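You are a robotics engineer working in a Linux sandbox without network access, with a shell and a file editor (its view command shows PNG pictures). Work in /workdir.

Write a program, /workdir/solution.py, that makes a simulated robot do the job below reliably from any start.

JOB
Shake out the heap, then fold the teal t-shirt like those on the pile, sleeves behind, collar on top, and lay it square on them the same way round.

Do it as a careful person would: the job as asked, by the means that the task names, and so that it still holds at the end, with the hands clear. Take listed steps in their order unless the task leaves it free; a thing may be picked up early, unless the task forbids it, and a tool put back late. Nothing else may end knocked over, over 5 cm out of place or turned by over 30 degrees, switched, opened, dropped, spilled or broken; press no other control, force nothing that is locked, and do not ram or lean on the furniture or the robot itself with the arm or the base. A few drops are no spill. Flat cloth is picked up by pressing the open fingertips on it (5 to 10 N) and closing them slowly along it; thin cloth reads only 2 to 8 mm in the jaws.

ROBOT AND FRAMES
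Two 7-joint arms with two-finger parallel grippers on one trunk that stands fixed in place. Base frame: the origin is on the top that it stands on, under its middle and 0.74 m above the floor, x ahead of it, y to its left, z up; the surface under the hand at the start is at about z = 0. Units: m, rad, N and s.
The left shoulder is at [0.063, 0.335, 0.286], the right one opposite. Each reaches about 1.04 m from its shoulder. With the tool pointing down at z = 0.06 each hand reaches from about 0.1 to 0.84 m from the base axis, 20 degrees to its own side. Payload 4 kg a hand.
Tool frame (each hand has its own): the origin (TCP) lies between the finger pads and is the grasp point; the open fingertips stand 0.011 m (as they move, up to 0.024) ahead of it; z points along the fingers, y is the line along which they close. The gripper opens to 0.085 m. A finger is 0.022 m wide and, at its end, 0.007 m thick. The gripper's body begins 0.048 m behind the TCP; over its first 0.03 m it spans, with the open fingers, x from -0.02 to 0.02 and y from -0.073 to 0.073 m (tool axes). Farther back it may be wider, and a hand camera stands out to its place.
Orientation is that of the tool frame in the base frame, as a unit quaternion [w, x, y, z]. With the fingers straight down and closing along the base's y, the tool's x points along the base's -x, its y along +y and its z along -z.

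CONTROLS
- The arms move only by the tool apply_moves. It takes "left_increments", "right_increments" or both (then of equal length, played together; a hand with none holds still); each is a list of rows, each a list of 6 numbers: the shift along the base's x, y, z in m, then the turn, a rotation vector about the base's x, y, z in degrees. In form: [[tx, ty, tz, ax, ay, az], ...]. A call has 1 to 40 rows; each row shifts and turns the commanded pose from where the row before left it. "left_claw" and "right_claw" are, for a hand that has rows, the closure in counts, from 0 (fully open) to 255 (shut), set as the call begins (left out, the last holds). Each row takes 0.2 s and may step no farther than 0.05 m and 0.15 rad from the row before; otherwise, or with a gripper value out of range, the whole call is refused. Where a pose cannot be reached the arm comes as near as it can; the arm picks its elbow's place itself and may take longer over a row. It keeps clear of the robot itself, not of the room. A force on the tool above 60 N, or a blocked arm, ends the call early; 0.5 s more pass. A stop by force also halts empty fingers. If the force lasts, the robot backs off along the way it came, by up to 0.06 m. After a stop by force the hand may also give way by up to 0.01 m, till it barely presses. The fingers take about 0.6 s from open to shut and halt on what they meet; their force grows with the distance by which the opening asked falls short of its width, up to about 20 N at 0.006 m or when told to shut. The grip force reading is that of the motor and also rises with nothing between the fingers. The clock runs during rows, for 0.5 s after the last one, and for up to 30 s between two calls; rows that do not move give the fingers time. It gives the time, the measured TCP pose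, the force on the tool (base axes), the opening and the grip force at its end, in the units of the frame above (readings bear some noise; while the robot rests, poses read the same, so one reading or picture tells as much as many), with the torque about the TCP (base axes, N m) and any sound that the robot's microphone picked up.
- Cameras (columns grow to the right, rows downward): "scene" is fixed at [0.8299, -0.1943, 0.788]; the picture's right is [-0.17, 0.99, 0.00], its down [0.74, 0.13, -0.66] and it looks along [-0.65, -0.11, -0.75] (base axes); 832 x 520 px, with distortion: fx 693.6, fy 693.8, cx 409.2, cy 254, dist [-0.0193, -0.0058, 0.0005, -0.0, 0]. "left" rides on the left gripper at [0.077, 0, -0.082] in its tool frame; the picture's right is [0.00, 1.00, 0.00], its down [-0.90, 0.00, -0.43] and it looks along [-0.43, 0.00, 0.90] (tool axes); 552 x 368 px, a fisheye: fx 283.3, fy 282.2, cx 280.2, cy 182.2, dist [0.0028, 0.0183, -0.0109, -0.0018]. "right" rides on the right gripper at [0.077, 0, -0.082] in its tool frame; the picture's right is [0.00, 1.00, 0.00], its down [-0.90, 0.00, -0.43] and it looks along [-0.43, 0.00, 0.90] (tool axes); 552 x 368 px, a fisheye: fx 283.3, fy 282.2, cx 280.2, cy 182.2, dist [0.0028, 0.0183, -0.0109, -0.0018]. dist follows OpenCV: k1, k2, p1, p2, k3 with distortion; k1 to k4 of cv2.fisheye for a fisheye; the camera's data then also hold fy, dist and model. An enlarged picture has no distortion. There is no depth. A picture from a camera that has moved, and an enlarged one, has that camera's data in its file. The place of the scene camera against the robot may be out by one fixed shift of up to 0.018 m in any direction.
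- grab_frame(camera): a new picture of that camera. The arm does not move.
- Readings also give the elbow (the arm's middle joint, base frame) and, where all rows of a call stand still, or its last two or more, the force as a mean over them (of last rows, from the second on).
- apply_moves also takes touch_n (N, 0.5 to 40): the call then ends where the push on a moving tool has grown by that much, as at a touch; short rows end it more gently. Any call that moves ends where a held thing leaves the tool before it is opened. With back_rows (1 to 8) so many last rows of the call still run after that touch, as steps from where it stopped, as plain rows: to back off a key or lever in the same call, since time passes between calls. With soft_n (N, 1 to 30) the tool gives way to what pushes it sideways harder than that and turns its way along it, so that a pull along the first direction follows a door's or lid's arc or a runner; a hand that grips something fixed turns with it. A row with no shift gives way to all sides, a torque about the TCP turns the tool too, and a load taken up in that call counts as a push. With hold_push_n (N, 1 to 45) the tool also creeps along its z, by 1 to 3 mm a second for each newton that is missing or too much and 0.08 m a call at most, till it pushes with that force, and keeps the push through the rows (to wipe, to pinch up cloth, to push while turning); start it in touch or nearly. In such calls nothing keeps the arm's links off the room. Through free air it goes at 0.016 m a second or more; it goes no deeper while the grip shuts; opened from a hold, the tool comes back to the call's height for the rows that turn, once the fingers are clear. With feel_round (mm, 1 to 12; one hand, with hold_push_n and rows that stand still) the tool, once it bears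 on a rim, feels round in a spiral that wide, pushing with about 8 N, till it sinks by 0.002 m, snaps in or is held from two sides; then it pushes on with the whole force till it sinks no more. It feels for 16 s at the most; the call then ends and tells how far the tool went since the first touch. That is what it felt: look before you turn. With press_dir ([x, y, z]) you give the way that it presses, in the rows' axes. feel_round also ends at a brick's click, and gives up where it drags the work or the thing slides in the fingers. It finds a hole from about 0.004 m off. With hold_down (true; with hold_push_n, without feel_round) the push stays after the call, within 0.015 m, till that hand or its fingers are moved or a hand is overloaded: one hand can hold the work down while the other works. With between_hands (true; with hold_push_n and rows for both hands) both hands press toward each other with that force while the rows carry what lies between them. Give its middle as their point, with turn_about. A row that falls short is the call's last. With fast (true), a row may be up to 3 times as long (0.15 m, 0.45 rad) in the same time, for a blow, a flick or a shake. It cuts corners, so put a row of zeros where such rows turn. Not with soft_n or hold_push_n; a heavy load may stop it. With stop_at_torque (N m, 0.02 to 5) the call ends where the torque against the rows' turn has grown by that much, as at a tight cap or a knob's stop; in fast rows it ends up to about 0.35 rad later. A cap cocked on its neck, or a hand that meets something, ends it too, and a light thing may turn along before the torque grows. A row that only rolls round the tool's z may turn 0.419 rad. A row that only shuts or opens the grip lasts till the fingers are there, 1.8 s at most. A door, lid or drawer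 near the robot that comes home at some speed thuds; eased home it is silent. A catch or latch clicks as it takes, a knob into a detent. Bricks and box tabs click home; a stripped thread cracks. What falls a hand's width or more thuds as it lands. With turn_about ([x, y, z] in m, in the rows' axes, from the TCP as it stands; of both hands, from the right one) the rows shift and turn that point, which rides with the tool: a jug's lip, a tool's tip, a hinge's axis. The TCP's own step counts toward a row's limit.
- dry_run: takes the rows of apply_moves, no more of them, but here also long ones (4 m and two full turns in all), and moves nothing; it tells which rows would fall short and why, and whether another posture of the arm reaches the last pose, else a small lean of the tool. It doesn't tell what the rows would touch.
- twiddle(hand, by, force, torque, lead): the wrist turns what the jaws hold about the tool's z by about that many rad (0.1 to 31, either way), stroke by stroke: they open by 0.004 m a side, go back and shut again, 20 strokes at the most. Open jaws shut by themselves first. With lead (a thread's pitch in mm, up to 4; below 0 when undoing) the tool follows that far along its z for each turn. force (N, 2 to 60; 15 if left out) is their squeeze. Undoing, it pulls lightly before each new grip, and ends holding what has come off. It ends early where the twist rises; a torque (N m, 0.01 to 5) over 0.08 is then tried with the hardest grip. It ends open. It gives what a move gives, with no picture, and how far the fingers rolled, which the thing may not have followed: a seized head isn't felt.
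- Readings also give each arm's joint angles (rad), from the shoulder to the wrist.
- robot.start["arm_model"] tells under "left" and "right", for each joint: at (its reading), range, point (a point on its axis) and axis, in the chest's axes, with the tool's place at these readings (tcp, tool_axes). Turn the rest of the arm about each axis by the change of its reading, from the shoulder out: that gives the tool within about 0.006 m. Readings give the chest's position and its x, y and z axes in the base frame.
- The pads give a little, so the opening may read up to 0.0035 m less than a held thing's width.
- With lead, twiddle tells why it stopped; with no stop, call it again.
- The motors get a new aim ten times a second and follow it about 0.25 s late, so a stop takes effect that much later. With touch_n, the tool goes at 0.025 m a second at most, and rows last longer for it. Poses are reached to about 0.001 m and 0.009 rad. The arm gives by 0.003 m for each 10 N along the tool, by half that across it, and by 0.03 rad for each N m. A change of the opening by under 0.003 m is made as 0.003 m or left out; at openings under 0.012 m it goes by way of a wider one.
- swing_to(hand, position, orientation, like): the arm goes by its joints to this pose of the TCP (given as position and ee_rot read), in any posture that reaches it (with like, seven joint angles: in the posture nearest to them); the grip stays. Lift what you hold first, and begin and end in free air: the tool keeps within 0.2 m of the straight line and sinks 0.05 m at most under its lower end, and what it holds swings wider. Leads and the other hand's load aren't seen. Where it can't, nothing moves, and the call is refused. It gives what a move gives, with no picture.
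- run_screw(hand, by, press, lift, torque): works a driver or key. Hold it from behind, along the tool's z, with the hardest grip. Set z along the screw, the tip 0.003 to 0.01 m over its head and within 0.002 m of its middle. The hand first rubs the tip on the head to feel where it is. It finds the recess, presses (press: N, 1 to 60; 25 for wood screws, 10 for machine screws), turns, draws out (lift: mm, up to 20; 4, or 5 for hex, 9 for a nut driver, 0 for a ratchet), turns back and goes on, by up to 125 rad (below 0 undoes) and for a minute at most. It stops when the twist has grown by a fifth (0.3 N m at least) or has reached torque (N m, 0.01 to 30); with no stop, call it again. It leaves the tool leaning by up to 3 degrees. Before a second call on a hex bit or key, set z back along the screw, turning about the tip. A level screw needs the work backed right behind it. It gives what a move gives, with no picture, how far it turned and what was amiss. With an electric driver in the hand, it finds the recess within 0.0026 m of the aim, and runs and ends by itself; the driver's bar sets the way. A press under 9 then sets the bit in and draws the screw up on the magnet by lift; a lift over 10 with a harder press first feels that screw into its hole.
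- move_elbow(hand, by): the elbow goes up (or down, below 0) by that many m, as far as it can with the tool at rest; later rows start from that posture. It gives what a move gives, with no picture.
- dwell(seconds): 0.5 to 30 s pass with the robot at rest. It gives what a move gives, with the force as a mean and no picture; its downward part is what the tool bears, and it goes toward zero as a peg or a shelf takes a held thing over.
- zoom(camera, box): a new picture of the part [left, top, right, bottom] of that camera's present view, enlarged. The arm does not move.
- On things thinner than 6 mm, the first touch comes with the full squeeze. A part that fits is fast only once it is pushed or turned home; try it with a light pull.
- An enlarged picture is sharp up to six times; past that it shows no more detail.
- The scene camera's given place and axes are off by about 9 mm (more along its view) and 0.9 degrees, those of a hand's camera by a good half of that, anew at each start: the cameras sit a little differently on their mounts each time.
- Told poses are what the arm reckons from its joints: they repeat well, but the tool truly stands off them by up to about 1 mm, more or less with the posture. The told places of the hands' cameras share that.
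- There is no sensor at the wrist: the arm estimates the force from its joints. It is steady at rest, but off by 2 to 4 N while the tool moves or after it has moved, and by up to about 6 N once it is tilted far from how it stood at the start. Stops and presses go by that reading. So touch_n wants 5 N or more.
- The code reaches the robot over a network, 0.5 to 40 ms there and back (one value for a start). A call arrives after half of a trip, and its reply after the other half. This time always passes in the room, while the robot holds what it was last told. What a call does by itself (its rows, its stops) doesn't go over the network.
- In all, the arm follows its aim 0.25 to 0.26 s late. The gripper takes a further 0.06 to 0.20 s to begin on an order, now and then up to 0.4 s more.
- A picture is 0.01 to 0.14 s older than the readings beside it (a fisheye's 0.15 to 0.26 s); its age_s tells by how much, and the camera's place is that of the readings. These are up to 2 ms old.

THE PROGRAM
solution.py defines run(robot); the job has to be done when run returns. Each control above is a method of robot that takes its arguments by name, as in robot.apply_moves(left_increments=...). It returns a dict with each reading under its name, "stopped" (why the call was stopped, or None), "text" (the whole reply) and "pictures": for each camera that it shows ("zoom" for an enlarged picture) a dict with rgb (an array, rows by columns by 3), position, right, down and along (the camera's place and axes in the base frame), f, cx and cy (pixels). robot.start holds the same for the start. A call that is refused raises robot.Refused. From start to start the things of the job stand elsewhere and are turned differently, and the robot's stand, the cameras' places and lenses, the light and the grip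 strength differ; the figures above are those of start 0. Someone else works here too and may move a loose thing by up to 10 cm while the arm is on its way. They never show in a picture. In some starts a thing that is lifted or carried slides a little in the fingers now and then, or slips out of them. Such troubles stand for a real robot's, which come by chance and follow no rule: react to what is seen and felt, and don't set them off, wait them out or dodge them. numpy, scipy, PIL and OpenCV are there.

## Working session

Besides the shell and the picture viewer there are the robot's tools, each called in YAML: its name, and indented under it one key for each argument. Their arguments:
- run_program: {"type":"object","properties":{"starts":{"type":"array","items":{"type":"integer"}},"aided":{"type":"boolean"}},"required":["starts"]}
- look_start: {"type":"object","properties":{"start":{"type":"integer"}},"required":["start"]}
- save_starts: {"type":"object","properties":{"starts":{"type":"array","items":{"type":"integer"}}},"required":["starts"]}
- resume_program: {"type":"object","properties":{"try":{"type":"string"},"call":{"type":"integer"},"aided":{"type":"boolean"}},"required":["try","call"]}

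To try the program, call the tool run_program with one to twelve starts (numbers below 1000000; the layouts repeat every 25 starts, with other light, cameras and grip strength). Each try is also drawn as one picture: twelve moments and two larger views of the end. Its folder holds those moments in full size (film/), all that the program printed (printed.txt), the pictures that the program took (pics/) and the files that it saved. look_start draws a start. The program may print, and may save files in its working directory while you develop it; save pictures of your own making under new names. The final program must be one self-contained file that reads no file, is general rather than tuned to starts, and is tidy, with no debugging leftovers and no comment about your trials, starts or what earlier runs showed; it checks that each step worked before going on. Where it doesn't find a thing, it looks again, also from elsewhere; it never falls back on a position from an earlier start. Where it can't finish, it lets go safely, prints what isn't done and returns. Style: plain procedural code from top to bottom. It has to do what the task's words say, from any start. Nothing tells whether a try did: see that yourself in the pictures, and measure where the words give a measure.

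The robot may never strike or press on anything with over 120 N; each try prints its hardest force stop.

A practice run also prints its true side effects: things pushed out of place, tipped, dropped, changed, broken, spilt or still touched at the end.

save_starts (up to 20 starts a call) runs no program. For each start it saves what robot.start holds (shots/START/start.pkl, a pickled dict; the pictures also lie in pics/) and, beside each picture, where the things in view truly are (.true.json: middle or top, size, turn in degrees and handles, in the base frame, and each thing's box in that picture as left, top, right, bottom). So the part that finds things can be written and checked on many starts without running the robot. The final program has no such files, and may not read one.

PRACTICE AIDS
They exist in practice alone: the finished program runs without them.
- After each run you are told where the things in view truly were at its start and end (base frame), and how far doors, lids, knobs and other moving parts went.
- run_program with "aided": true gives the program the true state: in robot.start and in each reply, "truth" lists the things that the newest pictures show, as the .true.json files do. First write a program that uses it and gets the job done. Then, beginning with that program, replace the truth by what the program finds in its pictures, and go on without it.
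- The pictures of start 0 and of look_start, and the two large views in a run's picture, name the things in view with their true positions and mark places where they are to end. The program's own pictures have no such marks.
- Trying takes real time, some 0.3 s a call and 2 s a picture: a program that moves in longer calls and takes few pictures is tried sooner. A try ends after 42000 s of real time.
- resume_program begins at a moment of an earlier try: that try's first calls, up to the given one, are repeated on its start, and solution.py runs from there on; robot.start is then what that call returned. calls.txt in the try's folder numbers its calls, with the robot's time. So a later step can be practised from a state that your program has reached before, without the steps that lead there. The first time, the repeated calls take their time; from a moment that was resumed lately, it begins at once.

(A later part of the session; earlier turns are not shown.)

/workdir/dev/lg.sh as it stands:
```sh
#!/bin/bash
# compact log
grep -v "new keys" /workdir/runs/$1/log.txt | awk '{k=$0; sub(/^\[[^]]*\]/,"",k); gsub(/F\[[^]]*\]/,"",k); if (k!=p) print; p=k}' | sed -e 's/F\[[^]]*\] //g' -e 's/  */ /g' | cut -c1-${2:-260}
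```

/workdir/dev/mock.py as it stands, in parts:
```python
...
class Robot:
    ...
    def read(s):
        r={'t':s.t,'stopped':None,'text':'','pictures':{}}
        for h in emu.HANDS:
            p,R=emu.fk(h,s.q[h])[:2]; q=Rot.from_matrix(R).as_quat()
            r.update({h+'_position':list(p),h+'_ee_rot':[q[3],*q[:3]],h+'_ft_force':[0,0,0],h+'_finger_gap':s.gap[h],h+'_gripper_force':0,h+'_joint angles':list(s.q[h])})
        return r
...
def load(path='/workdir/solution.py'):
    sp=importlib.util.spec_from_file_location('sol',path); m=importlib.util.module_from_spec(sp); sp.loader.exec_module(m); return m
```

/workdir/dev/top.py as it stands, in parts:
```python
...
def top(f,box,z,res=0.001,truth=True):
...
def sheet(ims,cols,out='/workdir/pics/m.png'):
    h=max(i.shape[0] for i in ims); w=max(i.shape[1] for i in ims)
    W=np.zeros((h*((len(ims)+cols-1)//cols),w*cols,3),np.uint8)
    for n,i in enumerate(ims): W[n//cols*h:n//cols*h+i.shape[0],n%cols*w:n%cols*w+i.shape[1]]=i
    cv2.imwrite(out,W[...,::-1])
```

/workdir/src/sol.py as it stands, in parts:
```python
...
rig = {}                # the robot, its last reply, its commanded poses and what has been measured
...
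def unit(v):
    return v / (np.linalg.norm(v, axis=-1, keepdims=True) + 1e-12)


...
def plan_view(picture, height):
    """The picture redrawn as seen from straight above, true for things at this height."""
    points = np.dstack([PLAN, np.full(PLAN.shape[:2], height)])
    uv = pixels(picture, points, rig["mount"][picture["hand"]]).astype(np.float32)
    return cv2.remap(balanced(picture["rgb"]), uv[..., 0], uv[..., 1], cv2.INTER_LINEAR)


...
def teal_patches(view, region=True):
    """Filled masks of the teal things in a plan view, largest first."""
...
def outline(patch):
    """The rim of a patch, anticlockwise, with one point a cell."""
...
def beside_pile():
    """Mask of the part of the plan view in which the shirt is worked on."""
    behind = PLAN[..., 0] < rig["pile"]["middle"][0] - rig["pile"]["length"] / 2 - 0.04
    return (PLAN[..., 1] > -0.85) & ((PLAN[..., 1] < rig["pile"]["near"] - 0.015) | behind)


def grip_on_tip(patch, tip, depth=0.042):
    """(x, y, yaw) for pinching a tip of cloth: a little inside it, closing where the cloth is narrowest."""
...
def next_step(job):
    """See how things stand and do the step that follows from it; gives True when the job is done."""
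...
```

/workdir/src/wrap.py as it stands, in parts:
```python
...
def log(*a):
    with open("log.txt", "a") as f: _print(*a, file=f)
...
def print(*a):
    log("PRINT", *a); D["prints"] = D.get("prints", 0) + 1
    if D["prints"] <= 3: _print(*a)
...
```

View /workdir/pics/m.png

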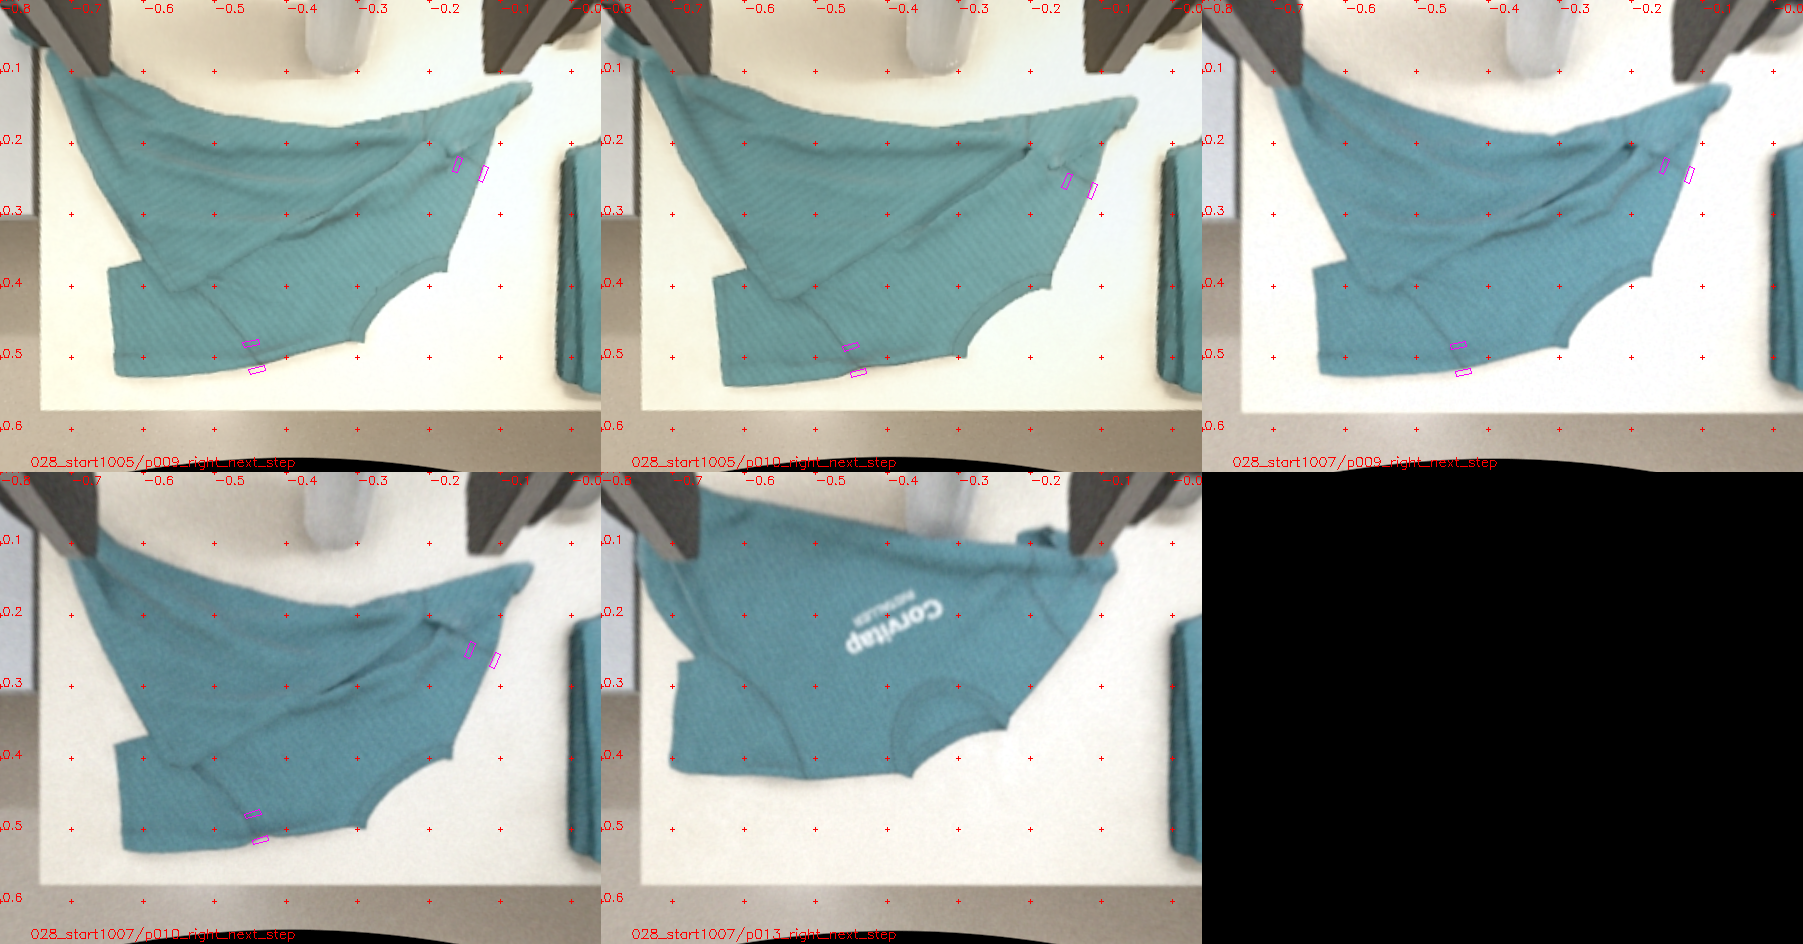

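```bash
cd /workdir/dev; cat > pin.py <<'E'
import sys,glob,re
who=sys.argv[1]
for d in sorted(sum([glob.glob('/workdir/runs/'+a+'*') for a in sys.argv[2:]],[])):
    L=[l for l in open(d+'/log.txt') if l.startswith('[')]
    for i,l in enumerate(L):
        if 'set_jaws<pinch' in l and who in L[i-1]:
            def g(l): return re.findall(r'F\[\s*-?\d+\s+-?\d+\s+(-?\d+)\] g([\d.]+)/(\d+)',l)
            t=lambda l: float(re.search(r't=([\d.]+)',l).group(1))
            rows=[g(x) for x in L[i-3:i+3]]
            print(d[-13:],'dt %.1f'%(t(L[i-1])-t(L[i-2])),' || '.join(' '.join('%2s:%4s/%-2s'%r[h] for r in rows) for h in (0,1)))
E
python3 pin.py fold_in_half 027 028
```

```text
/027_start825 dt 5.6  6:27.2/1   4:12.0/1   4: 3.6/6   4: 3.6/6  -1: 3.6/6   1: 3.6/5  ||  7:24.8/1   5:12.0/1   8: 3.6/14  8: 3.6/13  1: 3.6/13 -2: 3.6/13
/027_start826 dt 5.5  5:26.0/1   6:12.8/0   6: 4.8/4   6: 4.8/4   0: 2.4/25 -2: 2.4/26 ||  7:26.8/2   8:13.6/2   8: 2.4/26  8: 2.4/26 -1: 2.4/26  1: 2.4/26
/027_start829 dt 5.6  6:24.8/1   7:12.0/2   5: 4.0/7   5: 4.0/8  -2: 4.0/7  -1: 3.5/6  ||  6:27.5/2   6:13.5/2   4: 2.5/43  5: 2.5/43 -1: 2.5/43 -5: 2.5/42
/027_start830 dt 5.6  6:31.2/0   5:15.6/1   6: 2.4/20  6: 2.4/19 -1: 2.4/20 -1: 2.4/19 ||  8:30.0/0   8:15.1/1   6: 5.3/3   6: 5.3/3  -1: 2.4/20 -1: 2.4/20
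/027_start832 dt 5.5  7:26.7/1   4: 9.7/1   6: 3.2/23  6: 3.2/22  1: 3.2/23  1: 3.2/23 ||  8:24.4/2   8:12.5/1   7: 5.2/5   7: 5.2/5   0: 4.3/2  -1: 4.3/3 
/027_start833 dt 5.5  4:25.8/1   4:11.6/0   6: 3.7/8   6: 3.7/7   0: 3.1/6   0: 2.7/5  ||  8:27.5/2   8:12.9/2   8: 4.8/3   8: 4.8/3  -1: 2.4/21  0: 2.4/21
/027_start834 dt 5.5  6:26.4/1   5:11.5/2   6: 2.9/39  6: 2.9/39 -2: 2.9/38 -2: 2.9/39 ||  7:26.9/1   6:11.5/2   6: 2.9/8   6: 2.9/8  -2: 2.9/7   0: 2.9/7 
/027_start835 dt 1.6  6:30.4/0   5:10.8/1   4: 4.0/37  4: 4.0/37  0: 4.0/37  0: 3.6/37 ||  7:30.8/1   7:15.2/2   5: 2.4/37  5: 2.4/37 -1: 2.4/37 -4: 2.4/37
/027_start836 dt 1.4  5:24.9/2   6:12.9/2   6: 2.4/27  6: 2.4/28 -1: 2.4/28  0: 2.4/28 ||  7:27.3/1   7: 9.9/1   6: 3.3/28  6: 3.3/28 -1: 3.3/28 -2: 3.3/28
/027_start837 dt 5.6  7:25.2/1   5:10.8/1   6: 3.2/14  6: 3.2/14 -2: 3.2/14 -2: 3.2/14 ||  8:27.2/2   7:13.3/1   8: 2.3/36  8: 2.3/36 -1: 2.3/35 -2: 2.3/36
/027_start838 dt 5.6  6:24.8/1   6:11.8/1   5: 3.7/6   5: 3.7/6   2: 3.7/5  -3: 3.7/6  ||  6:27.4/1   8:12.9/2   6: 2.2/38  6: 2.2/38  0: 2.2/38 -2: 2.2/38
/027_start839 dt 5.6  7:30.8/0   6:15.1/1   6: 3.9/10  6: 3.9/10  1: 3.9/11  2: 3.9/10 ||  4:30.5/1   4:13.2/2   3: 3.6/4   3: 3.6/4  -3: 2.5/32 -1: 2.5/32
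028_start1000 dt 5.5  6:31.2/1   4:14.0/1   1: 5.2/3   1: 5.2/3  -2: 3.6/28 -2: 3.6/28 ||  7:31.6/1   7:16.0/1   7: 6.0/3   7: 6.0/3   0: 2.4/28  2: 2.4/28
028_start1001 dt 5.5  7:30.8/0   6:12.0/1   6: 2.4/7   6: 2.4/7   0: 2.4/7   0: 2.4/7  ||  7:32.0/1   8:14.0/2   6: 5.6/5   6: 5.6/5  -1: 4.4/3  -1: 3.2/22
028_start1002 dt 5.5  8:31.6/0   9:16.5/2   9: 3.1/5   9: 3.1/4   1: 2.8/4  -2: 2.8/4  || 10:31.9/2  13:14.8/1  12: 5.3/4  12: 5.3/4   0: 2.5/24 -2: 2.5/25
028_start1003 dt 5.5  5:30.7/1   8:13.4/1   9: 4.8/4   9: 4.8/4   1: 2.6/29 -1: 2.6/30 || 11:32.0/1  11:13.1/2  10: 3.8/5  10: 3.8/5  -1: 3.5/4  -2: 3.5/4 
028_start1004 dt 5.5  6:31.2/0   6:15.6/1   6: 1.9/39  6: 1.9/39 -2: 1.9/39 -2: 1.9/39 ||  6:31.6/1   6:16.1/1   6: 4.3/5   6: 4.3/5   0: 3.2/39 -1: 3.2/39
028_start1005 dt 5.5  6:31.3/0   6:15.6/0   5: 6.0/2   5: 6.0/3  -1: 0.0/15  0: 0.0/15 || 11:31.5/1  11:16.1/1  10: 7.6/3  10: 7.6/3   1: 3.2/19  3: 3.2/18
028_start1005 dt 5.5  5:31.5/0   4:16.1/1   4: 4.8/3   4: 4.8/2   0: 2.3/21 -4: 2.3/22 || 10:31.5/1  10:16.1/1   9: 6.9/2   9: 6.9/3   2: 3.2/22  0: 3.2/22
028_start1006 dt 1.5 10:31.6/1   8:13.7/1   8: 2.5/36  7: 2.5/36 -1: 2.5/35 -1: 2.5/36 ||  9:33.3/0  10:15.7/1  10: 2.5/36 10: 2.5/36 -1: 2.5/36  1: 2.5/36
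028_start1007 dt 5.5  7:31.2/1   8:16.0/2   8: 6.0/4   8: 6.0/4   0: 0.0/19  0: 0.0/20 ||  6:31.5/1   6:16.0/1   7: 4.7/3   7: 4.7/3   0: 2.5/25  0: 2.5/25
028_start1007 dt 5.6  8:31.2/0   7:16.0/2   6: 6.5/2   6: 6.5/2   0: 0.0/16  0: 0.0/16 ||  8:31.2/1   6:15.2/2   6: 2.5/25  6: 2.5/24  0: 2.5/25  2: 2.5/25
028_start1008 dt 5.6  7:30.7/0   6:15.6/0   6: 4.3/7   6: 4.3/7  -1: 4.3/7   0: 4.0/7  ||  6:31.2/1   7:14.4/2   8: 4.0/5   7: 4.0/4  -2: 2.4/26 -2: 2.4/25
028_start1009 dt 5.5  5:31.5/0   5:15.5/1   5: 4.0/28  5: 4.0/28  0: 4.0/28  0: 3.5/28 ||  8:31.2/1   8:15.5/1   7: 4.7/6   7: 4.7/5   0: 4.0/3   2: 4.0/4 
028_start1010 dt 5.5  6:31.2/0   5:15.6/1   4: 5.5/3   4: 5.5/4   0: 3.5/26  0: 3.5/26 ||  5:31.2/1   4:14.4/0   7: 3.5/9   7: 3.5/9  -1: 3.5/9  -1: 3.5/9 
```

```bash
cd /workdir/dev; python3 pin.py fold_in_half 019 02[0-6] | awk '{print}' | cut -c1-150 | awk '{ if ($0 ~ / 0\.0\//) print "FAIL", $0; else n++ } END {print n, "ok"}'; python3 pin.py fold_in_half 024 025 026 | cut -c1-150 | awk 'NR%3==0'; grep -n "pinch(spots, \|0.012 \* axes\|inset" src_024/*.py src_017/*.py | head; grep -h "^P " ../runs/026*/log.txt | cut -c1-160
```

```text
FAIL /024_start743 dt 5.5 10:27.5/2  11:14.5/2   9: 5.5/2   9: 5.5/3   0: 2.3/23  3: 2.3/23 || 11:25.5/2  10:14.5/2  10: 6.1/3   9: 6.1/3  -3: 0.0/15 -2: 0
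31 ok
/024_start681 dt 5.5  9:27.3/2   8:14.0/2   8: 4.4/3   8: 4.4/3  -1: 2.3/23 -2: 2.3/23 ||  9:27.6/2   8:13.3/1   7: 4.7/5   7: 4.7/5   0: 2.3/23  0: 2
/024_start706 dt 5.5  8:26.0/1   8:12.0/1   7: 4.0/3   7: 4.0/3   0: 2.4/20 -1: 2.4/20 || 12:28.0/2  11:12.0/2  11: 4.8/4  10: 4.8/4  -1: 2.4/20  0: 2
/024_start728 dt 5.5  7:27.2/1   5:11.2/2   6: 3.6/7   6: 3.6/6  -4: 2.9/5  -4: 2.9/5  || 14:27.2/2  12:10.4/2  12: 3.6/6  12: 3.6/6  -4: 2.9/5  -3: 2
/025_start751 dt 5.6  4:25.2/1   4:12.9/2   3: 4.4/3   3: 4.4/3  -1: 2.4/24 -2: 2.4/24 ||  8:25.2/1   7:10.9/1   6: 4.4/6   6: 4.4/6  -1: 4.1/5   0: 4
/025_start754 dt 5.5  5:24.8/1   3:11.8/1   3: 3.7/6   3: 3.7/6  -3: 3.7/5  -4: 3.7/5  ||  5:24.8/2   5:11.8/1   5: 3.7/8   5: 3.7/8  -1: 3.7/7  -2: 3
/025_start764 dt 5.5  5:24.8/1   4:12.1/1   5: 3.6/5   5: 3.6/6  -1: 3.6/5  -1: 3.6/5  ||  7:24.8/2   7:12.4/2   7: 4.1/4   7: 4.1/4  -2: 2.4/36 -2: 2
/025_start781 dt 5.5  9:27.2/2   8:13.6/2   7: 4.4/6   7: 4.4/6  -1: 2.7/40  0: 2.7/40 || 10:26.9/2  13:12.9/2  11: 3.7/40 11: 3.7/40 -1: 3.1/40  0: 3
src_024/a_motion.py:345:def pinch(spots, gap, height=0.0):
src_024/b_see.py:203:        spots.append(np.r_[rim[i % len(rim)] + P["inset"] * axes(yaw)[1], yaw])
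src_024/c_job.py:171:P = {"step": 0.03, "turn": 0, "inset": 0.01, "sweep": 0.035, "shoulder": 0.148, "twist": 20}
src_024/c_job.py:209:    upper = length - 0.059 - 0.39 * (P["shoulder"] - 0.148) + 0.01 - P["inset"]
src_024/c_job.py:226:    pinch(spots, 0.04)
src_024/c_job.py:249:    pinch(spots, SIDE_GAP, 0.002)
src_024/sol.py:345:def pinch(spots, gap, height=0.0):
src_024/sol.py:580:        spots.append(np.r_[rim[i % len(rim)] + P["inset"] * axes(yaw)[1], yaw])
src_024/sol.py:804:P = {"step": 0.03, "turn": 0, "inset": 0.01, "sweep": 0.035, "shoulder": 0.148, "twist": 20}
src_024/sol.py:842:    upper = length - 0.059 - 0.39 * (P["shoulder"] - 0.148) + 0.01 - P["inset"]
```

```bash
cd /workdir; dev/lg.sh 028_start1018 | sed 's/ q\[[^]]*\]//g' | sed -n '55,190p' | grep -v "find_pile\|dwell" | cut -c1-150
```

```text
[690s t=88.3 c47] swing_to swing<swing_to_point | l [ 0.681 -0.442 0.324] g85.2/0 | r [ 0.418 -0.077 0.885] g5.2/36
[742s t=90.9 c48] take_lowest_corner<shake_out | l [ 0.681 -0.442 0.324] g85.2/0 | r [ 0.657 -0.141 0.803] g5.2/36
[840s t=95.3 c49] take_lowest_corner<shake_out | l [ 0.626 -0.303 0.303] g85.2/0 | r [ 0.282 -0.079 0.622] g5.2/35
 p009_left_shake_out call 51
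[1031s t=101.4 c52] take_lowest_corner<shake_out | l [ 0.625 -0.303 0.303] g85.2/0 | r [ 0.283 -0.079 0.473] g5.2/36
 p010_left_shake_out call 54
 -> grip_on_tip [0.4644, -0.0786, 80]
[1188s t=106.8 c55] swing_to swing<swing_to_point | l [ 0.625 -0.303 0.303] g85.2/0 | r [ 0.283 -0.079 0.473] g5.2/35
[1240s t=109.1 c56] pinch<take_lowest_corner | l [ 0.466 -0.079 0.156] g65.2/0 | r [ 0.283 -0.079 0.473] g5.2/35
[1362s t=114.6 c57] swing_to swing<swing_to_point | l [ 0.466 -0.079 0.156] g65.2/0 | r [ 0.284 -0.079 0.473] g5.2/36
[1390s t=115.7 c58] pinch<take_lowest_corner | l [ 0.465 -0.078 0.041] g65.6/1 | r [ 0.284 -0.079 0.472] g5.2/36
[1452s t=117.3 c59] pinch<take_lowest_corner | l [ 0.465 -0.076 0.027] g68.4/7 | r [ 0.284 -0.079 0.472] g5.2/36
[1516s t=118.6 c60] pinch<take_lowest_corner | l [ 0.465 -0.075 0.031] g50.8/5 | r [ 0.284 -0.079 0.472] g5.2/36
[1609s t=119.8 c61] pinch<take_lowest_corner | l [ 0.465 -0.075 0.035] g25.2/9 | r [ 0.284 -0.079 0.472] g5.2/36
[1695s t=121.0 c62] pinch<take_lowest_corner | l [ 0.464 -0.075 0.035] g19.2/12 | r [ 0.284 -0.079 0.472] g5.2/36
[1792s t=122.6 c63] pinch<take_lowest_corner | l [ 0.464 -0.076 0.036] g11.6/36 | r [ 0.284 -0.079 0.472] g5.2/36
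[1833s t=123.3 c64] set_jaws<pinch | l [ 0.464 -0.076 0.036] g11.6/36 | r [ 0.284 -0.079 0.472] g5.2/36
[1881s t=124.2 c65] pinch<take_lowest_corner | l [ 0.465 -0.079 0.074] g10.8/32 | r [ 0.283 -0.079 0.473] g5.2/36
 -> take_lowest_corner 0.5633
[2057s t=127.9 c66] shake_out<next_step | l [ 0.694 -0.61 0.546] g11.2/34 | r [ 0.517 -0.11 0.543] g6.0/36
[2178s t=131.2 c67] shake_out<next_step | l [ 0.357 -0.49 0.428] g0.0/29 | r [ 0.13 -0.085 0.111] g4.8/36
 !! stopped stopped in row 13 (left hand): the held thing left the tool; the commanded pose is now the measured one
PRINT A step failed: stopped in row 13 (left hand): the held thing left the tool; the commanded pose is now the measured one
[2380s t=137.4 c68] swing_to swing<swing_to_point | l [ 0.357 -0.49 0.428] g0.0/29 | r [ 0.13 -0.085 0.111] g4.8/36
[2532s t=142.8 c69] shake<shake_out | l [ 0.68 -0.442 0.324] g0.0/28 | r [ 0.417 -0.076 0.885] g4.8/36
[2722s t=150.4 c70] shake<shake_out | l [ 0.68 -0.442 0.324] g0.0/29 | r [ 0.417 -0.077 0.885] g4.8/35
[2791s t=152.5 c71] take_lowest_corner<shake_out | l [ 0.68 -0.442 0.324] g0.0/29 | r [ 0.658 -0.142 0.801] g4.8/36
[2905s t=156.2 c72] take_lowest_corner<shake_out | l [ 0.625 -0.303 0.303] g84.8/0 | r [ 0.28 -0.08 0.622] g4.8/37
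 p011_left_shake_out call 74
 -> grip_on_tip [0.4072, -0.0612, 10]
[3027s t=160.5 c75] swing_to swing<swing_to_point | l [ 0.625 -0.304 0.303] g84.8/0 | r [ 0.281 -0.078 0.621] g4.8/36
[3076s t=162.3 c76] pinch<take_lowest_corner | l [ 0.408 -0.062 0.154] g64.8/0 | r [ 0.281 -0.078 0.621] g4.8/35
[3110s t=164.0 c77] swing_to swing<swing_to_point | l [ 0.408 -0.061 0.155] g64.8/0 | r [ 0.281 -0.078 0.621] g4.8/36
[3146s t=165.3 c78] pinch<take_lowest_corner | l [ 0.407 -0.061 0.037] g64.8/0 | r [ 0.281 -0.078 0.621] g4.8/36
[3175s t=166.4 c79] pinch<take_lowest_corner | l [ 0.407 -0.061 0.018] g64.8/0 | r [ 0.281 -0.078 0.621] g4.8/36
[3211s t=167.6 c80] pinch<take_lowest_corner | l [ 0.407 -0.061 0.021] g49.2/0 | r [ 0.281 -0.078 0.621] g4.8/36
[3247s t=168.9 c81] pinch<take_lowest_corner | l [ 0.407 -0.061 0.024] g32.4/0 | r [ 0.281 -0.078 0.621] g4.8/36
[3282s t=170.1 c82] pinch<take_lowest_corner | l [ 0.408 -0.061 0.025] g14.4/1 | r [ 0.281 -0.078 0.621] g4.8/36
[3323s t=171.6 c83] pinch<take_lowest_corner | l [ 0.408 -0.061 0.024] g3.2/36 | r [ 0.281 -0.078 0.621] g4.8/36
[3341s t=172.3 c84] set_jaws<pinch | l [ 0.408 -0.061 0.024] g3.2/36 | r [ 0.281 -0.078 0.621] g4.8/35
[3366s t=173.4 c85] pinch<take_lowest_corner | l [ 0.407 -0.061 0.074] g3.2/35 | r [ 0.281 -0.078 0.621] g4.8/36
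 -> take_lowest_corner 0.6554
[3545s t=178.3 c86] shake_out<next_step | l [ 0.729 -0.706 0.543] g3.2/36 | r [ 0.511 -0.09 0.542] g4.8/36
[3689s t=183.4 c87] shake_out<next_step | l [ 0.227 -0.553 0.104] g3.2/36 | r [ 0.045 -0.08 0.043] g4.8/36
[3711s t=184.7 c88] set_jaws<let_go | l [ 0.227 -0.552 0.104] g50.0/0 | r [ 0.045 -0.08 0.043] g50.8/0
[3735s t=185.9 c89] let_go<shake_out | l [ 0.23 -0.552 0.174] g50.0/0 | r [ 0.046 -0.084 0.174] g50.8/0
[3771s t=188.8 c90] look_down<next_step | l [ 0.68 -0.441 0.324] g84.8/0 | r [ 0.334 -0.1 0.483] g85.2/0
 p012_right_next_step call 92
 -> find_shoulders None
 -> find_tip [0.374, -0.504]
 -> grip_on_tip [0.3537, -0.5042, 90]
[3826s t=193.7 c93] pick_up<next_step | l [ 0.354 -0.504 0.274] g84.8/0 | r [0.216 0.192 0.325] g85.2/0
[3883s t=199.6 c94] swing_to swing<swing_to_point | l [ 0.354 -0.504 0.274] g84.8/0 | r [0.216 0.192 0.325] g85.2/0
[3898s t=201.2 c95] pinch<pick_up | l [ 0.353 -0.503 0.157] g74.8/0 | r [0.216 0.192 0.325] g85.2/0
[3923s t=202.9 c96] pinch<pick_up | l [ 0.353 -0.499 0.037] g74.8/0 | r [0.216 0.192 0.325] g85.2/0
[3947s t=204.0 c97] pinch<pick_up | l [ 0.352 -0.5 0.021] g77.2/5 | r [0.216 0.192 0.325] g85.2/0
[3967s t=205.3 c98] pinch<pick_up | l [ 0.353 -0.499 0.023] g62.4/3 | r [0.216 0.192 0.325] g85.2/0
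[4002s t=206.5 c99] pinch<pick_up | l [ 0.353 -0.499 0.026] g46.8/2 | r [0.216 0.192 0.325] g85.2/0
[4025s t=207.7 c100] pinch<pick_up | l [ 0.353 -0.499 0.029] g32.0/5 | r [0.216 0.192 0.325] g85.2/0
[4078s t=209.7 c101] pinch<pick_up | l [ 0.354 -0.498 0.032] g16.8/7 | r [0.216 0.192 0.325] g85.2/0
[4104s t=211.3 c102] pinch<pick_up | l [ 0.355 -0.498 0.033] g8.0/35 | r [0.216 0.192 0.325] g85.2/0
[4116s t=212.0 c103] set_jaws<pinch | l [ 0.355 -0.498 0.033] g8.0/35 | r [0.216 0.192 0.325] g85.2/0
[4130s t=213.0 c104] pinch<pick_up | l [ 0.353 -0.498 0.077] g7.6/34 | r [0.216 0.192 0.325] g85.2/0
[4234s t=221.3 c105] lay_down<next_step | l [ 0.439 -0.101 0.045] g7.6/33 | r [0.217 0.194 0.324] g85.2/0
[4254s t=222.8 c106] set_jaws<let_go | l [ 0.439 -0.101 0.045] g39.6/0 | r [0.217 0.194 0.324] g85.2/0
[4271s t=224.7 c107] let_go<lay_down | l [ 0.44 -0.1 0.173] g39.6/0 | r [0.217 0.194 0.324] g85.2/0
[4273s t=227.4 c108] pick_up<next_step | l [ 0.68 -0.441 0.323] g39.6/0 | r [ 0.44 -0.099 0.274] g85.2/0
[4274s t=229.1 c109] pinch<pick_up | l [ 0.68 -0.441 0.323] g39.6/0 | r [ 0.44 -0.099 0.156] g75.2/0
[4275s t=230.8 c110] swing_to swing<swing_to_point | l [ 0.68 -0.441 0.323] g39.6/0 | r [ 0.44 -0.1 0.157] g75.2/0
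[4280s t=231.9 c111] pinch<pick_up | l [ 0.68 -0.441 0.323] g39.6/0 | r [ 0.44 -0.1 0.038] g75.2/0
[4295s t=233.1 c112] pinch<pick_up | l [ 0.68 -0.441 0.323] g39.6/0 | r [ 0.44 -0.1 0.019] g76.0/4
[4312s t=234.3 c113] pinch<pick_up | l [ 0.68 -0.441 0.323] g39.6/0 | r [ 0.44 -0.1 0.022] g60.0/2
[4329s t=235.6 c114] pinch<pick_up | l [ 0.68 -0.441 0.323] g39.6/0 | r [ 0.441 -0.1 0.025] g44.0/2
[4346s t=236.8 c115] pinch<pick_up | l [ 0.68 -0.441 0.323] g39.6/0 | r [ 0.441 -0.1 0.027] g29.2/4
[4363s t=238.0 c116] pinch<pick_up | l [ 0.68 -0.441 0.323] g39.6/0 | r [ 0.442 -0.1 0.028] g18.4/3
[4388s t=239.4 c117] pinch<pick_up | l [ 0.68 -0.441 0.323] g39.6/0 | r [ 0.441 -0.1 0.028] g11.6/34
[4401s t=240.2 c118] set_jaws<pinch | l [ 0.68 -0.441 0.323] g39.6/0 | r [ 0.441 -0.1 0.028] g11.6/35
[4417s t=241.1 c119] pinch<pick_up | l [ 0.68 -0.441 0.323] g39.6/0 | r [ 0.44 -0.1 0.075] g11.6/33
[4478s t=245.1 c120] shake<shake_out | l [ 0.68 -0.441 0.324] g39.6/0 | r [ 0.416 -0.076 0.886] g10.4/30
[4610s t=252.4 c121] shake<shake_out | l [ 0.68 -0.441 0.324] g39.6/0 | r [ 0.417 -0.076 0.885] g10.4/30
[4647s t=254.3 c122] take_lowest_corner<shake_out | l [ 0.68 -0.441 0.324] g39.6/0 | r [ 0.658 -0.142 0.802] g10.4/30
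[4711s t=258.0 c123] take_lowest_corner<shake_out | l [ 0.625 -0.303 0.303] g85.2/0 | r [ 0.28 -0.08 0.622] g10.4/30
 p013_left_shake_out call 125
[4788s t=262.3 c126] swing_to swing<swing_to_point | l [ 0.625 -0.303 0.303] g85.2/0 | r [ 0.281 -0.079 0.622] g10.4/30
[4886s t=267.3 c127] take_lowest_corner<shake_out | l [ 0.625 -0.303 0.303] g85.2/0 | r [ 0.283 -0.078 0.472] g10.4/30
 p014_left_shake_out call 129
 -> grip_on_tip [0.3755, -0.1299, 80]
[4965s t=270.8 c130] pinch<take_lowest_corner | l [ 0.377 -0.13 0.156] g65.2/0 | r [ 0.284 -0.079 0.473] g10.4/30
[4987s t=271.9 c131] pinch<take_lowest_corner | l [ 0.376 -0.13 0.038] g65.2/0 | r [ 0.284 -0.079 0.473] g10.4/30
[5019s t=273.8 c132] pinch<take_lowest_corner | l [ 0.376 -0.13 0.018] g65.2/0 | r [ 0.284 -0.079 0.473] g10.4/30
[5039s t=275.1 c133] pinch<take_lowest_corner | l [ 0.375 -0.13 0.021] g49.2/0 | r [ 0.284 -0.079 0.473] g10.4/30
[5060s t=276.3 c134] pinch<take_lowest_corner | l [ 0.375 -0.13 0.024] g32.8/0 | r [ 0.284 -0.079 0.473] g10.4/30
[5081s t=277.5 c135] pinch<take_lowest_corner | l [ 0.375 -0.13 0.025] g16.8/0 | r [ 0.284 -0.079 0.473] g10.4/30
[5102s t=278.8 c136] pinch<take_lowest_corner | l [ 0.375 -0.13 0.024] g0.0/28 | r [ 0.284 -0.079 0.473] g10.4/30
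[5113s t=279.6 c137] set_jaws<pinch | l [ 0.375 -0.13 0.024] g0.0/29 | r [ 0.284 -0.079 0.473] g10.4/31
[5126s t=280.5 c138] pinch<take_lowest_corner | l [ 0.375 -0.13 0.075] g0.0/29 | r [ 0.283 -0.079 0.473] g10.4/30
[5139s t=281.4 c139] pinch<take_lowest_corner | l [ 0.375 -0.13 0.034] g0.0/29 | r [ 0.284 -0.079 0.473] g10.4/29
[5156s t=282.5 c140] set_jaws<let_go | l [ 0.375 -0.13 0.034] g40.0/0 | r [ 0.284 -0.079 0.473] g10.4/30
[5181s t=284.4 c141] let_go<pinch | l [ 0.375 -0.13 0.173] g40.0/0 | r [ 0.284 -0.079 0.473] g10.4/30
PRINT A step failed: the fingers got no hold
[5239s t=289.4 c142] shake<shake_out | l [ 0.679 -0.442 0.324] g40.0/0 | r [ 0.417 -0.076 0.885] g10.4/29
[5331s t=297.5 c143] shake<shake_out | l [ 0.679 -0.441 0.324] g40.0/0 | r [ 0.417 -0.076 0.885] g10.4/30
[5352s t=299.4 c144] take_lowest_corner<shake_out | l [ 0.679 -0.441 0.324] g40.0/0 | r [ 0.658 -0.141 0.801] g10.4/30
[5394s t=302.9 c145] swing_to swing<swing_to_point | l [ 0.679 -0.441 0.324] g40.0/0 | r [ 0.658 -0.141 0.802] g10.4/30
[5446s t=306.7 c146] take_lowest_corner<shake_out | l [ 0.624 -0.302 0.303] g85.2/0 | r [ 0.281 -0.079 0.621] g10.4/29
 p015_left_shake_out call 148
[5525s t=310.9 c149] swing_to swing<swing_to_point | l [ 0.624 -0.303 0.303] g85.2/0 | r [ 0.281 -0.079 0.622] g10.4/30
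[5605s t=315.9 c150] take_lowest_corner<shake_out | l [ 0.624 -0.303 0.303] g85.2/0 | r [ 0.283 -0.079 0.473] g10.4/29
 p016_left_shake_out call 152
 -> grip_on_tip [0.3853, -0.0599, 20]
[5653s t=318.8 c153] pinch<take_lowest_corner | l [ 0.385 -0.06 0.155] g65.2/0 | r [ 0.283 -0.078 0.473] g10.4/30
[5678s t=320.3 c154] swing_to swing<swing_to_point | l [ 0.386 -0.06 0.155] g65.2/0 | r [ 0.283 -0.079 0.473] g10.4/30
[5698s t=321.4 c155] pinch<take_lowest_corner | l [ 0.386 -0.06 0.037] g65.2/0 | r [ 0.283 -0.078 0.473] g10.4/29
[5719s t=322.6 c156] pinch<take_lowest_corner | l [ 0.385 -0.059 0.02 ] g65.6/1 | r [ 0.283 -0.079 0.472] g10.4/30
[5740s t=323.8 c157] pinch<take_lowest_corner | l [ 0.385 -0.058 0.024] g49.2/1 | r [ 0.283 -0.079 0.473] g10.4/30
[5759s t=325.0 c158] pinch<take_lowest_corner | l [ 0.385 -0.058 0.026] g28.8/1 | r [ 0.283 -0.078 0.473] g10.4/30
[5778s t=326.2 c159] pinch<take_lowest_corner | l [ 0.385 -0.059 0.027] g15.2/1 | r [ 0.283 -0.079 0.473] g10.4/30
[5799s t=327.6 c160] pinch<take_lowest_corner | l [ 0.385 -0.059 0.027] g3.6/36 | r [ 0.283 -0.079 0.473] g10.4/29
[5811s t=328.3 c161] set_jaws<pinch | l [ 0.385 -0.059 0.027] g3.6/36 | r [ 0.283 -0.079 0.473] g10.4/30
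[5827s t=329.2 c162] pinch<take_lowest_corner | l [ 0.385 -0.06 0.074] g3.6/36 | r [ 0.283 -0.078 0.473] g10.4/30
 -> take_lowest_corner 0.4829
[5885s t=333.0 c163] shake_out<next_step | l [ 0.673 -0.545 0.544] g3.6/36 | r [ 0.513 -0.093 0.542] g10.4/30
PRINT dev time limit
mount [-0.002 0.001 0.006 0.001 -0. -0.005]
```

```bash
cd /workdir; cat dev/raw.py; python3 dev/raw.py 3 600 "028_start1018/p0(09|1)*" 2>&1 | tail -3; ls runs/028_start1018/ runs/028_start1018/film | head -50
```

```text
import sys,glob,pickle; sys.path.insert(0,'/workdir/dev')
from top import *
cols,w=int(sys.argv[1]),int(sys.argv[2]); ims=[]
for a in sys.argv[3:]:
    for f in sorted(glob.glob('/workdir/runs/'+a+'*.pkl')):
        p,T=pickle.load(open(f,'rb')); im=p['rgb']
        im=cv2.resize(np.clip(255*(im/255.)**0.75,0,255).astype(np.uint8),(w,int(w*im.shape[0]/im.shape[1])),interpolation=cv2.INTER_AREA)
        cv2.putText(im,'/'.join(f.split('/')[-2:])[:-4],(3,12),0,0.4,(255,0,0)); ims.append(im)
sheet(ims,cols)
  File "/workdir/dev/top.py", line 23, in sheet
    h=max(i.shape[0] for i in ims); w=max(i.shape[1] for i in ims)
ValueError: max() iterable argument is empty
runs/028_start1018/:
calls.txt
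film
film.png
log.txt
p001_right_measure_pile.pkl
p002_right_measure_pile.pkl
p003_right_run.pkl
p004_right_run.pkl
p005_right_run.pkl
p006_right_run.pkl
p007_right_survey.pkl
p008_right_look_at_heap.pkl
p009_left_shake_out.pkl
p010_left_shake_out.pkl
p011_left_shake_out.pkl
p012_right_next_step.pkl
p013_left_shake_out.pkl
p014_left_shake_out.pkl
p015_left_shake_out.pkl
p016_left_shake_out.pkl
pics
printed.txt
solution.py
trace.pkl

runs/028_start1018/film:
00_0s.png
01_22s.png
02_42s.png
03_68s.png
04_91s.png
05_107s.png
06_128s.png
07_160s.png
08_194s.png
09_252s.png
10_297s.png
11_333s.png
```

```bash
cd /workdir; python3 dev/raw.py 3 552 "028_start1018/p008" "028_start1018/p009" "028_start1018/p01"
```

```text
(no output)
```

View /workdir/pics/m.png

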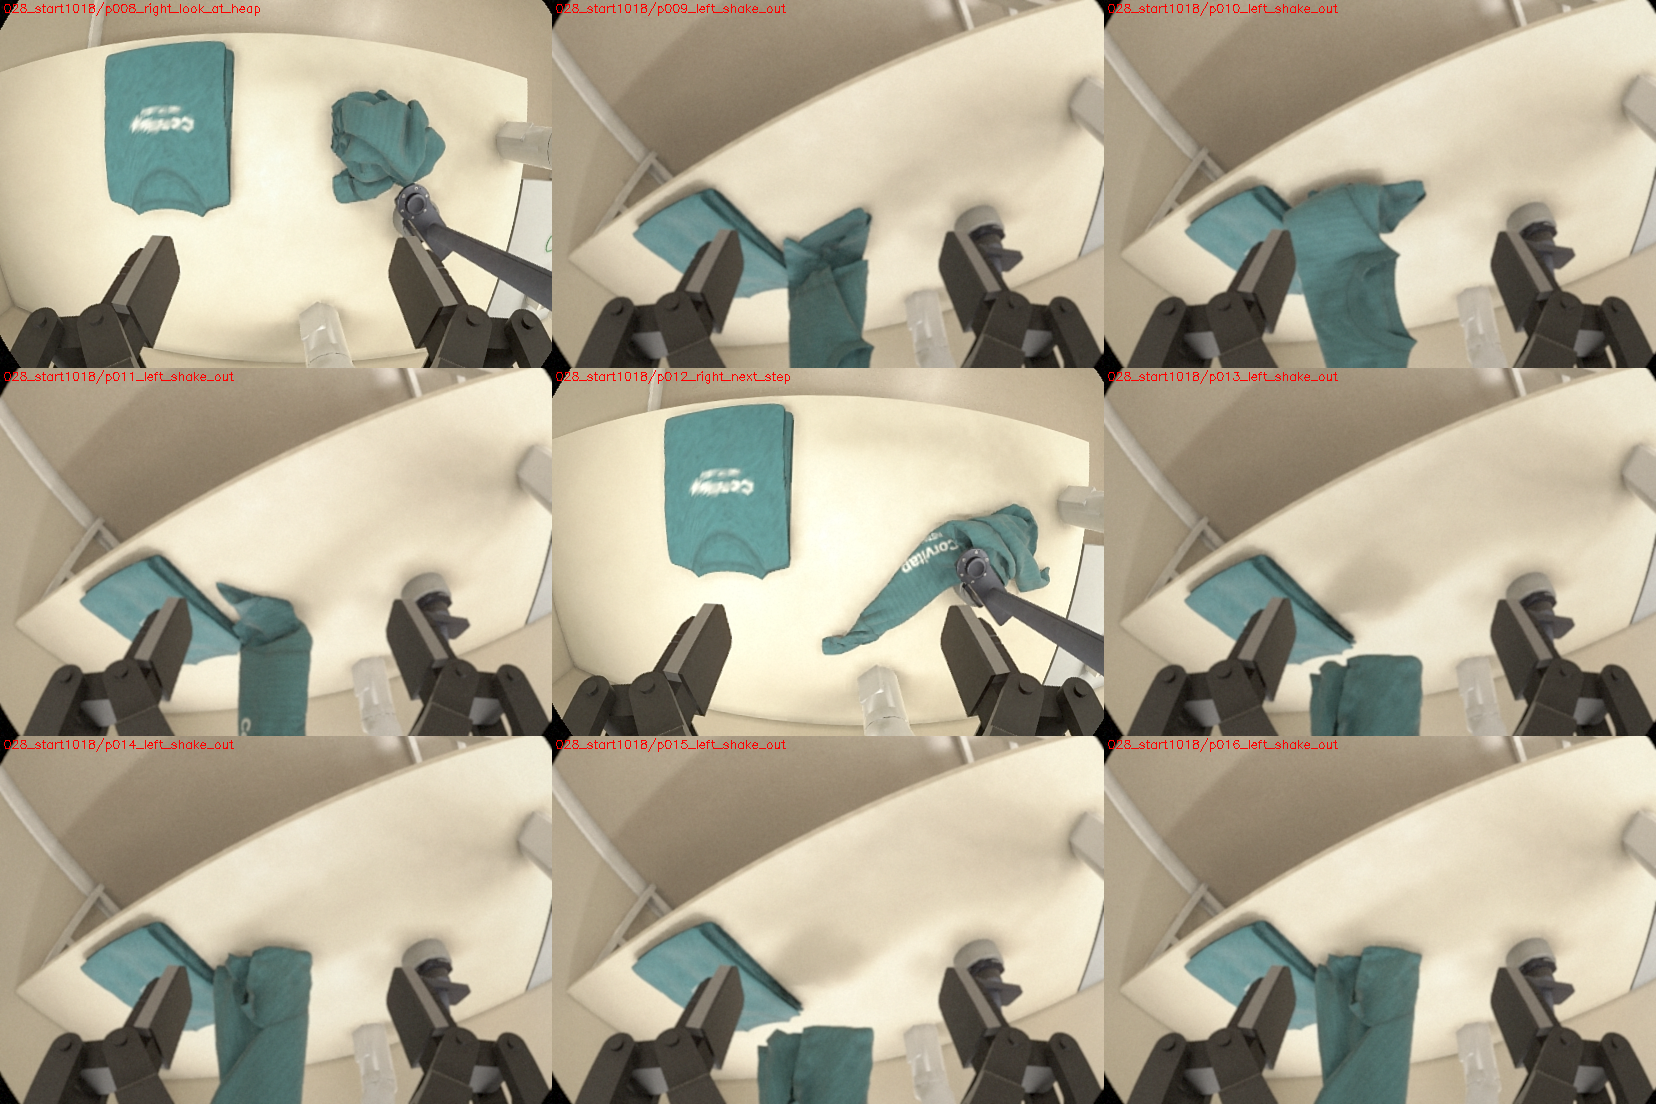

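View /workdir/runs/028_start1018/film.png

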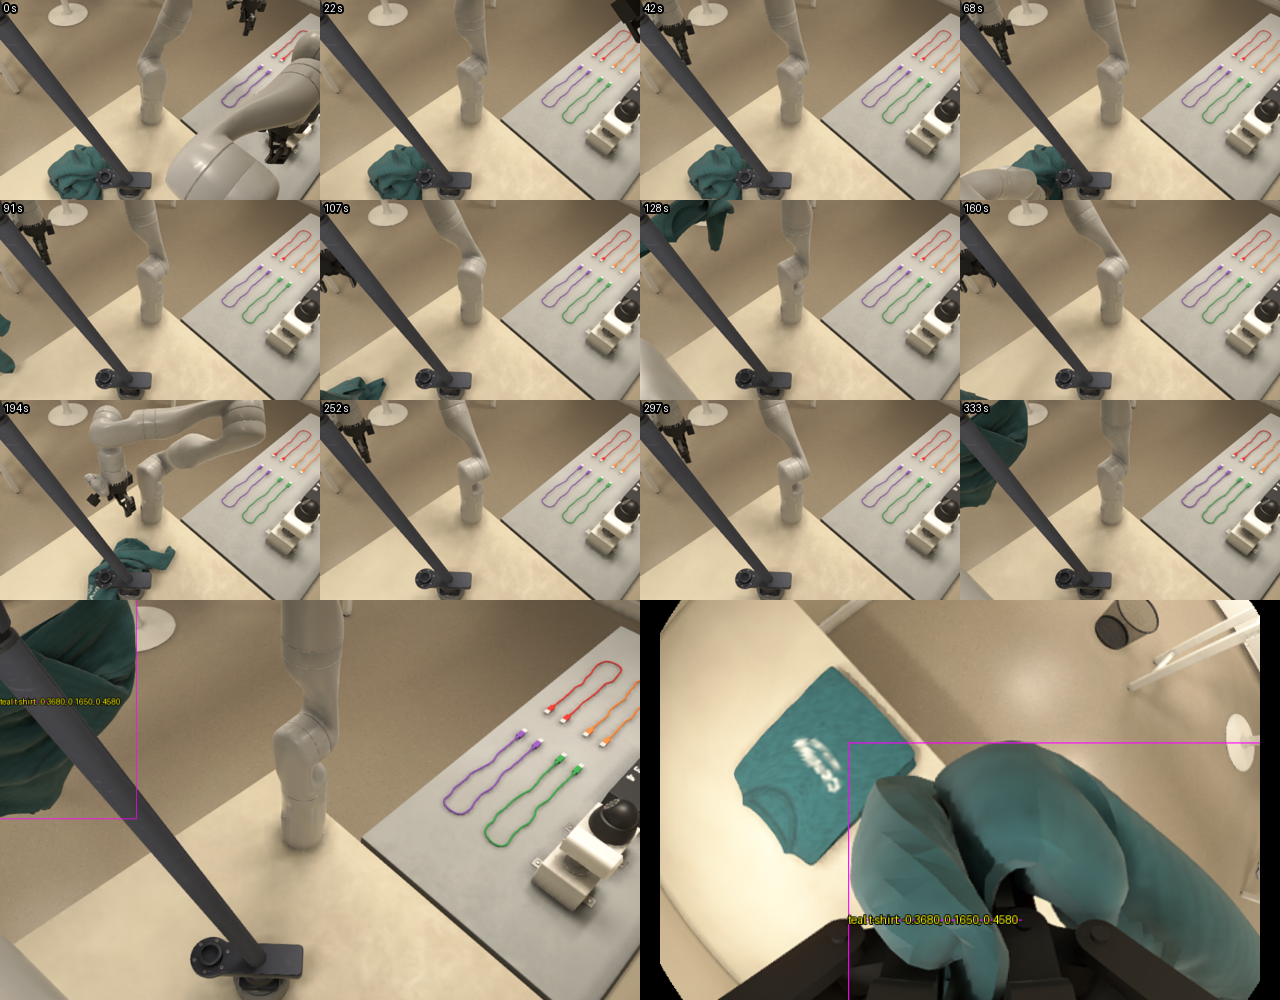

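```bash
cd /workdir/dev; cat > trail.py <<'E'
"""first trail pictures in plan view with the tip and pinch"""
import sys,glob,re; sys.path.insert(0,'/workdir/dev')
from top import *
from mock import load
m=load('/workdir/src/sol.py'); ims=[]; want=sys.argv[1]
for d in sorted(sum([glob.glob('/workdir/runs/'+a+'*') for a in sys.argv[2:]],[])):
    fs=sorted(glob.glob(d+'/p*_shake_out.pkl'))
    if not fs: continue
    p,T=pickle.load(open(fs[0],'rb')); m.rig.update(p['rig']); rig=m.rig
    if want!='NB'[int(rig['behind'])]: continue
    near=rig['pile']['near']; hold=np.array((0.29,near-0.08) if rig['behind'] else (0.38,min(near-0.03,-0.06))); way=m.unit(np.array(rig['landing'])-hold)
    P=m.teal_patches(m.plan_view(p,0.008),m.beside_pile()); rim=m.outline(P[0]); tip=rim[np.argmax(rim@way)]; g=m.grip_on_tip(P[0],tip)
    log=open(d+'/log.txt').read(); sh=re.findall(r'-> find_shoulders (.)',log); gap=re.findall(r'shake_out<next_step.*? g([\d.]+)/.*? g([\d.]+)/',log)
    print(d[-13:],'trail %.3f'%((tip-hold)@way),sh[:1],gap[:1])
    box=(0.2,0.56,-0.26,0.08) if rig['behind'] else (0.22,0.58,-0.36,0.0); res=0.0014
    im=top(fs[0],box,0.008,res); px=lambda q:(int(round((q[1]-box[2])/res)),int(round((q[0]-box[0])/res)))
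    cv2.circle(im,px(tip),3,(255,0,255)); cv2.circle(im,px(g),3,(255,0,0),-1); ims.append(im)
sheet(ims,7)
E
python3 trail.py N 025 026 027 028 | awk '{printf "%s ",$3} END {print ""}'; python3 trail.py B 024 025 028
```

```text
0.139 0.140 0.120 0.145 0.144 0.131 0.146 0.157 0.148 0.151 0.149 0.153 0.140 0.143 0.139 0.150 0.124 0.142 0.143 0.135 0.146 0.161 0.134 0.129 0.156 0.156 0.126 0.156 0.121 0.157 0.153 0.155 0.126 0.159 0.143 0.153 
/024_start677 trail 0.136 ['{'] [('3.9', '4.7')]
/024_start678 trail 0.144 ['{'] [('4.0', '4.8')]
/024_start681 trail 0.156 ['{'] [('3.6', '5.2')]
/024_start693 trail 0.140 ['{'] [('4.8', '4.3')]
/024_start702 trail 0.149 ['N'] [('5.2', '3.9')]
/024_start703 trail 0.177 ['{'] [('5.1', '6.1')]
/024_start706 trail 0.148 ['{'] [('4.8', '6.4')]
/024_start718 trail 0.112 ['{'] [('6.0', '6.8')]
/024_start727 trail 0.139 ['{'] [('3.1', '4.3')]
/024_start728 trail 0.132 ['{'] [('4.0', '6.0')]
/024_start731 trail 0.127 ['{'] [('2.9', '4.4')]
/024_start743 trail 0.141 ['{'] [('4.9', '4.9')]
/025_start752 trail 0.145 ['{'] [('4.0', '5.9')]
/025_start753 trail 0.132 ['{'] [('5.5', '6.5')]
/025_start756 trail 0.142 ['{'] [('3.5', '6.3')]
/025_start768 trail 0.142 ['{'] [('3.6', '6.0')]
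/025_start777 trail 0.167 ['{'] [('3.2', '5.9')]
/025_start781 trail 0.149 ['{'] [('6.5', '4.8')]
/025_start793 trail 0.125 ['{'] [('4.4', '4.0')]
028_start1002 trail 0.134 ['{'] [('4.5', '6.4')]
028_start1003 trail 0.147 ['{'] [('5.8', '6.1')]
028_start1006 trail 0.149 ['{'] [('3.1', '3.9')]
028_start1018 trail 0.103 ['N'] [('11.2', '6.0')]
```

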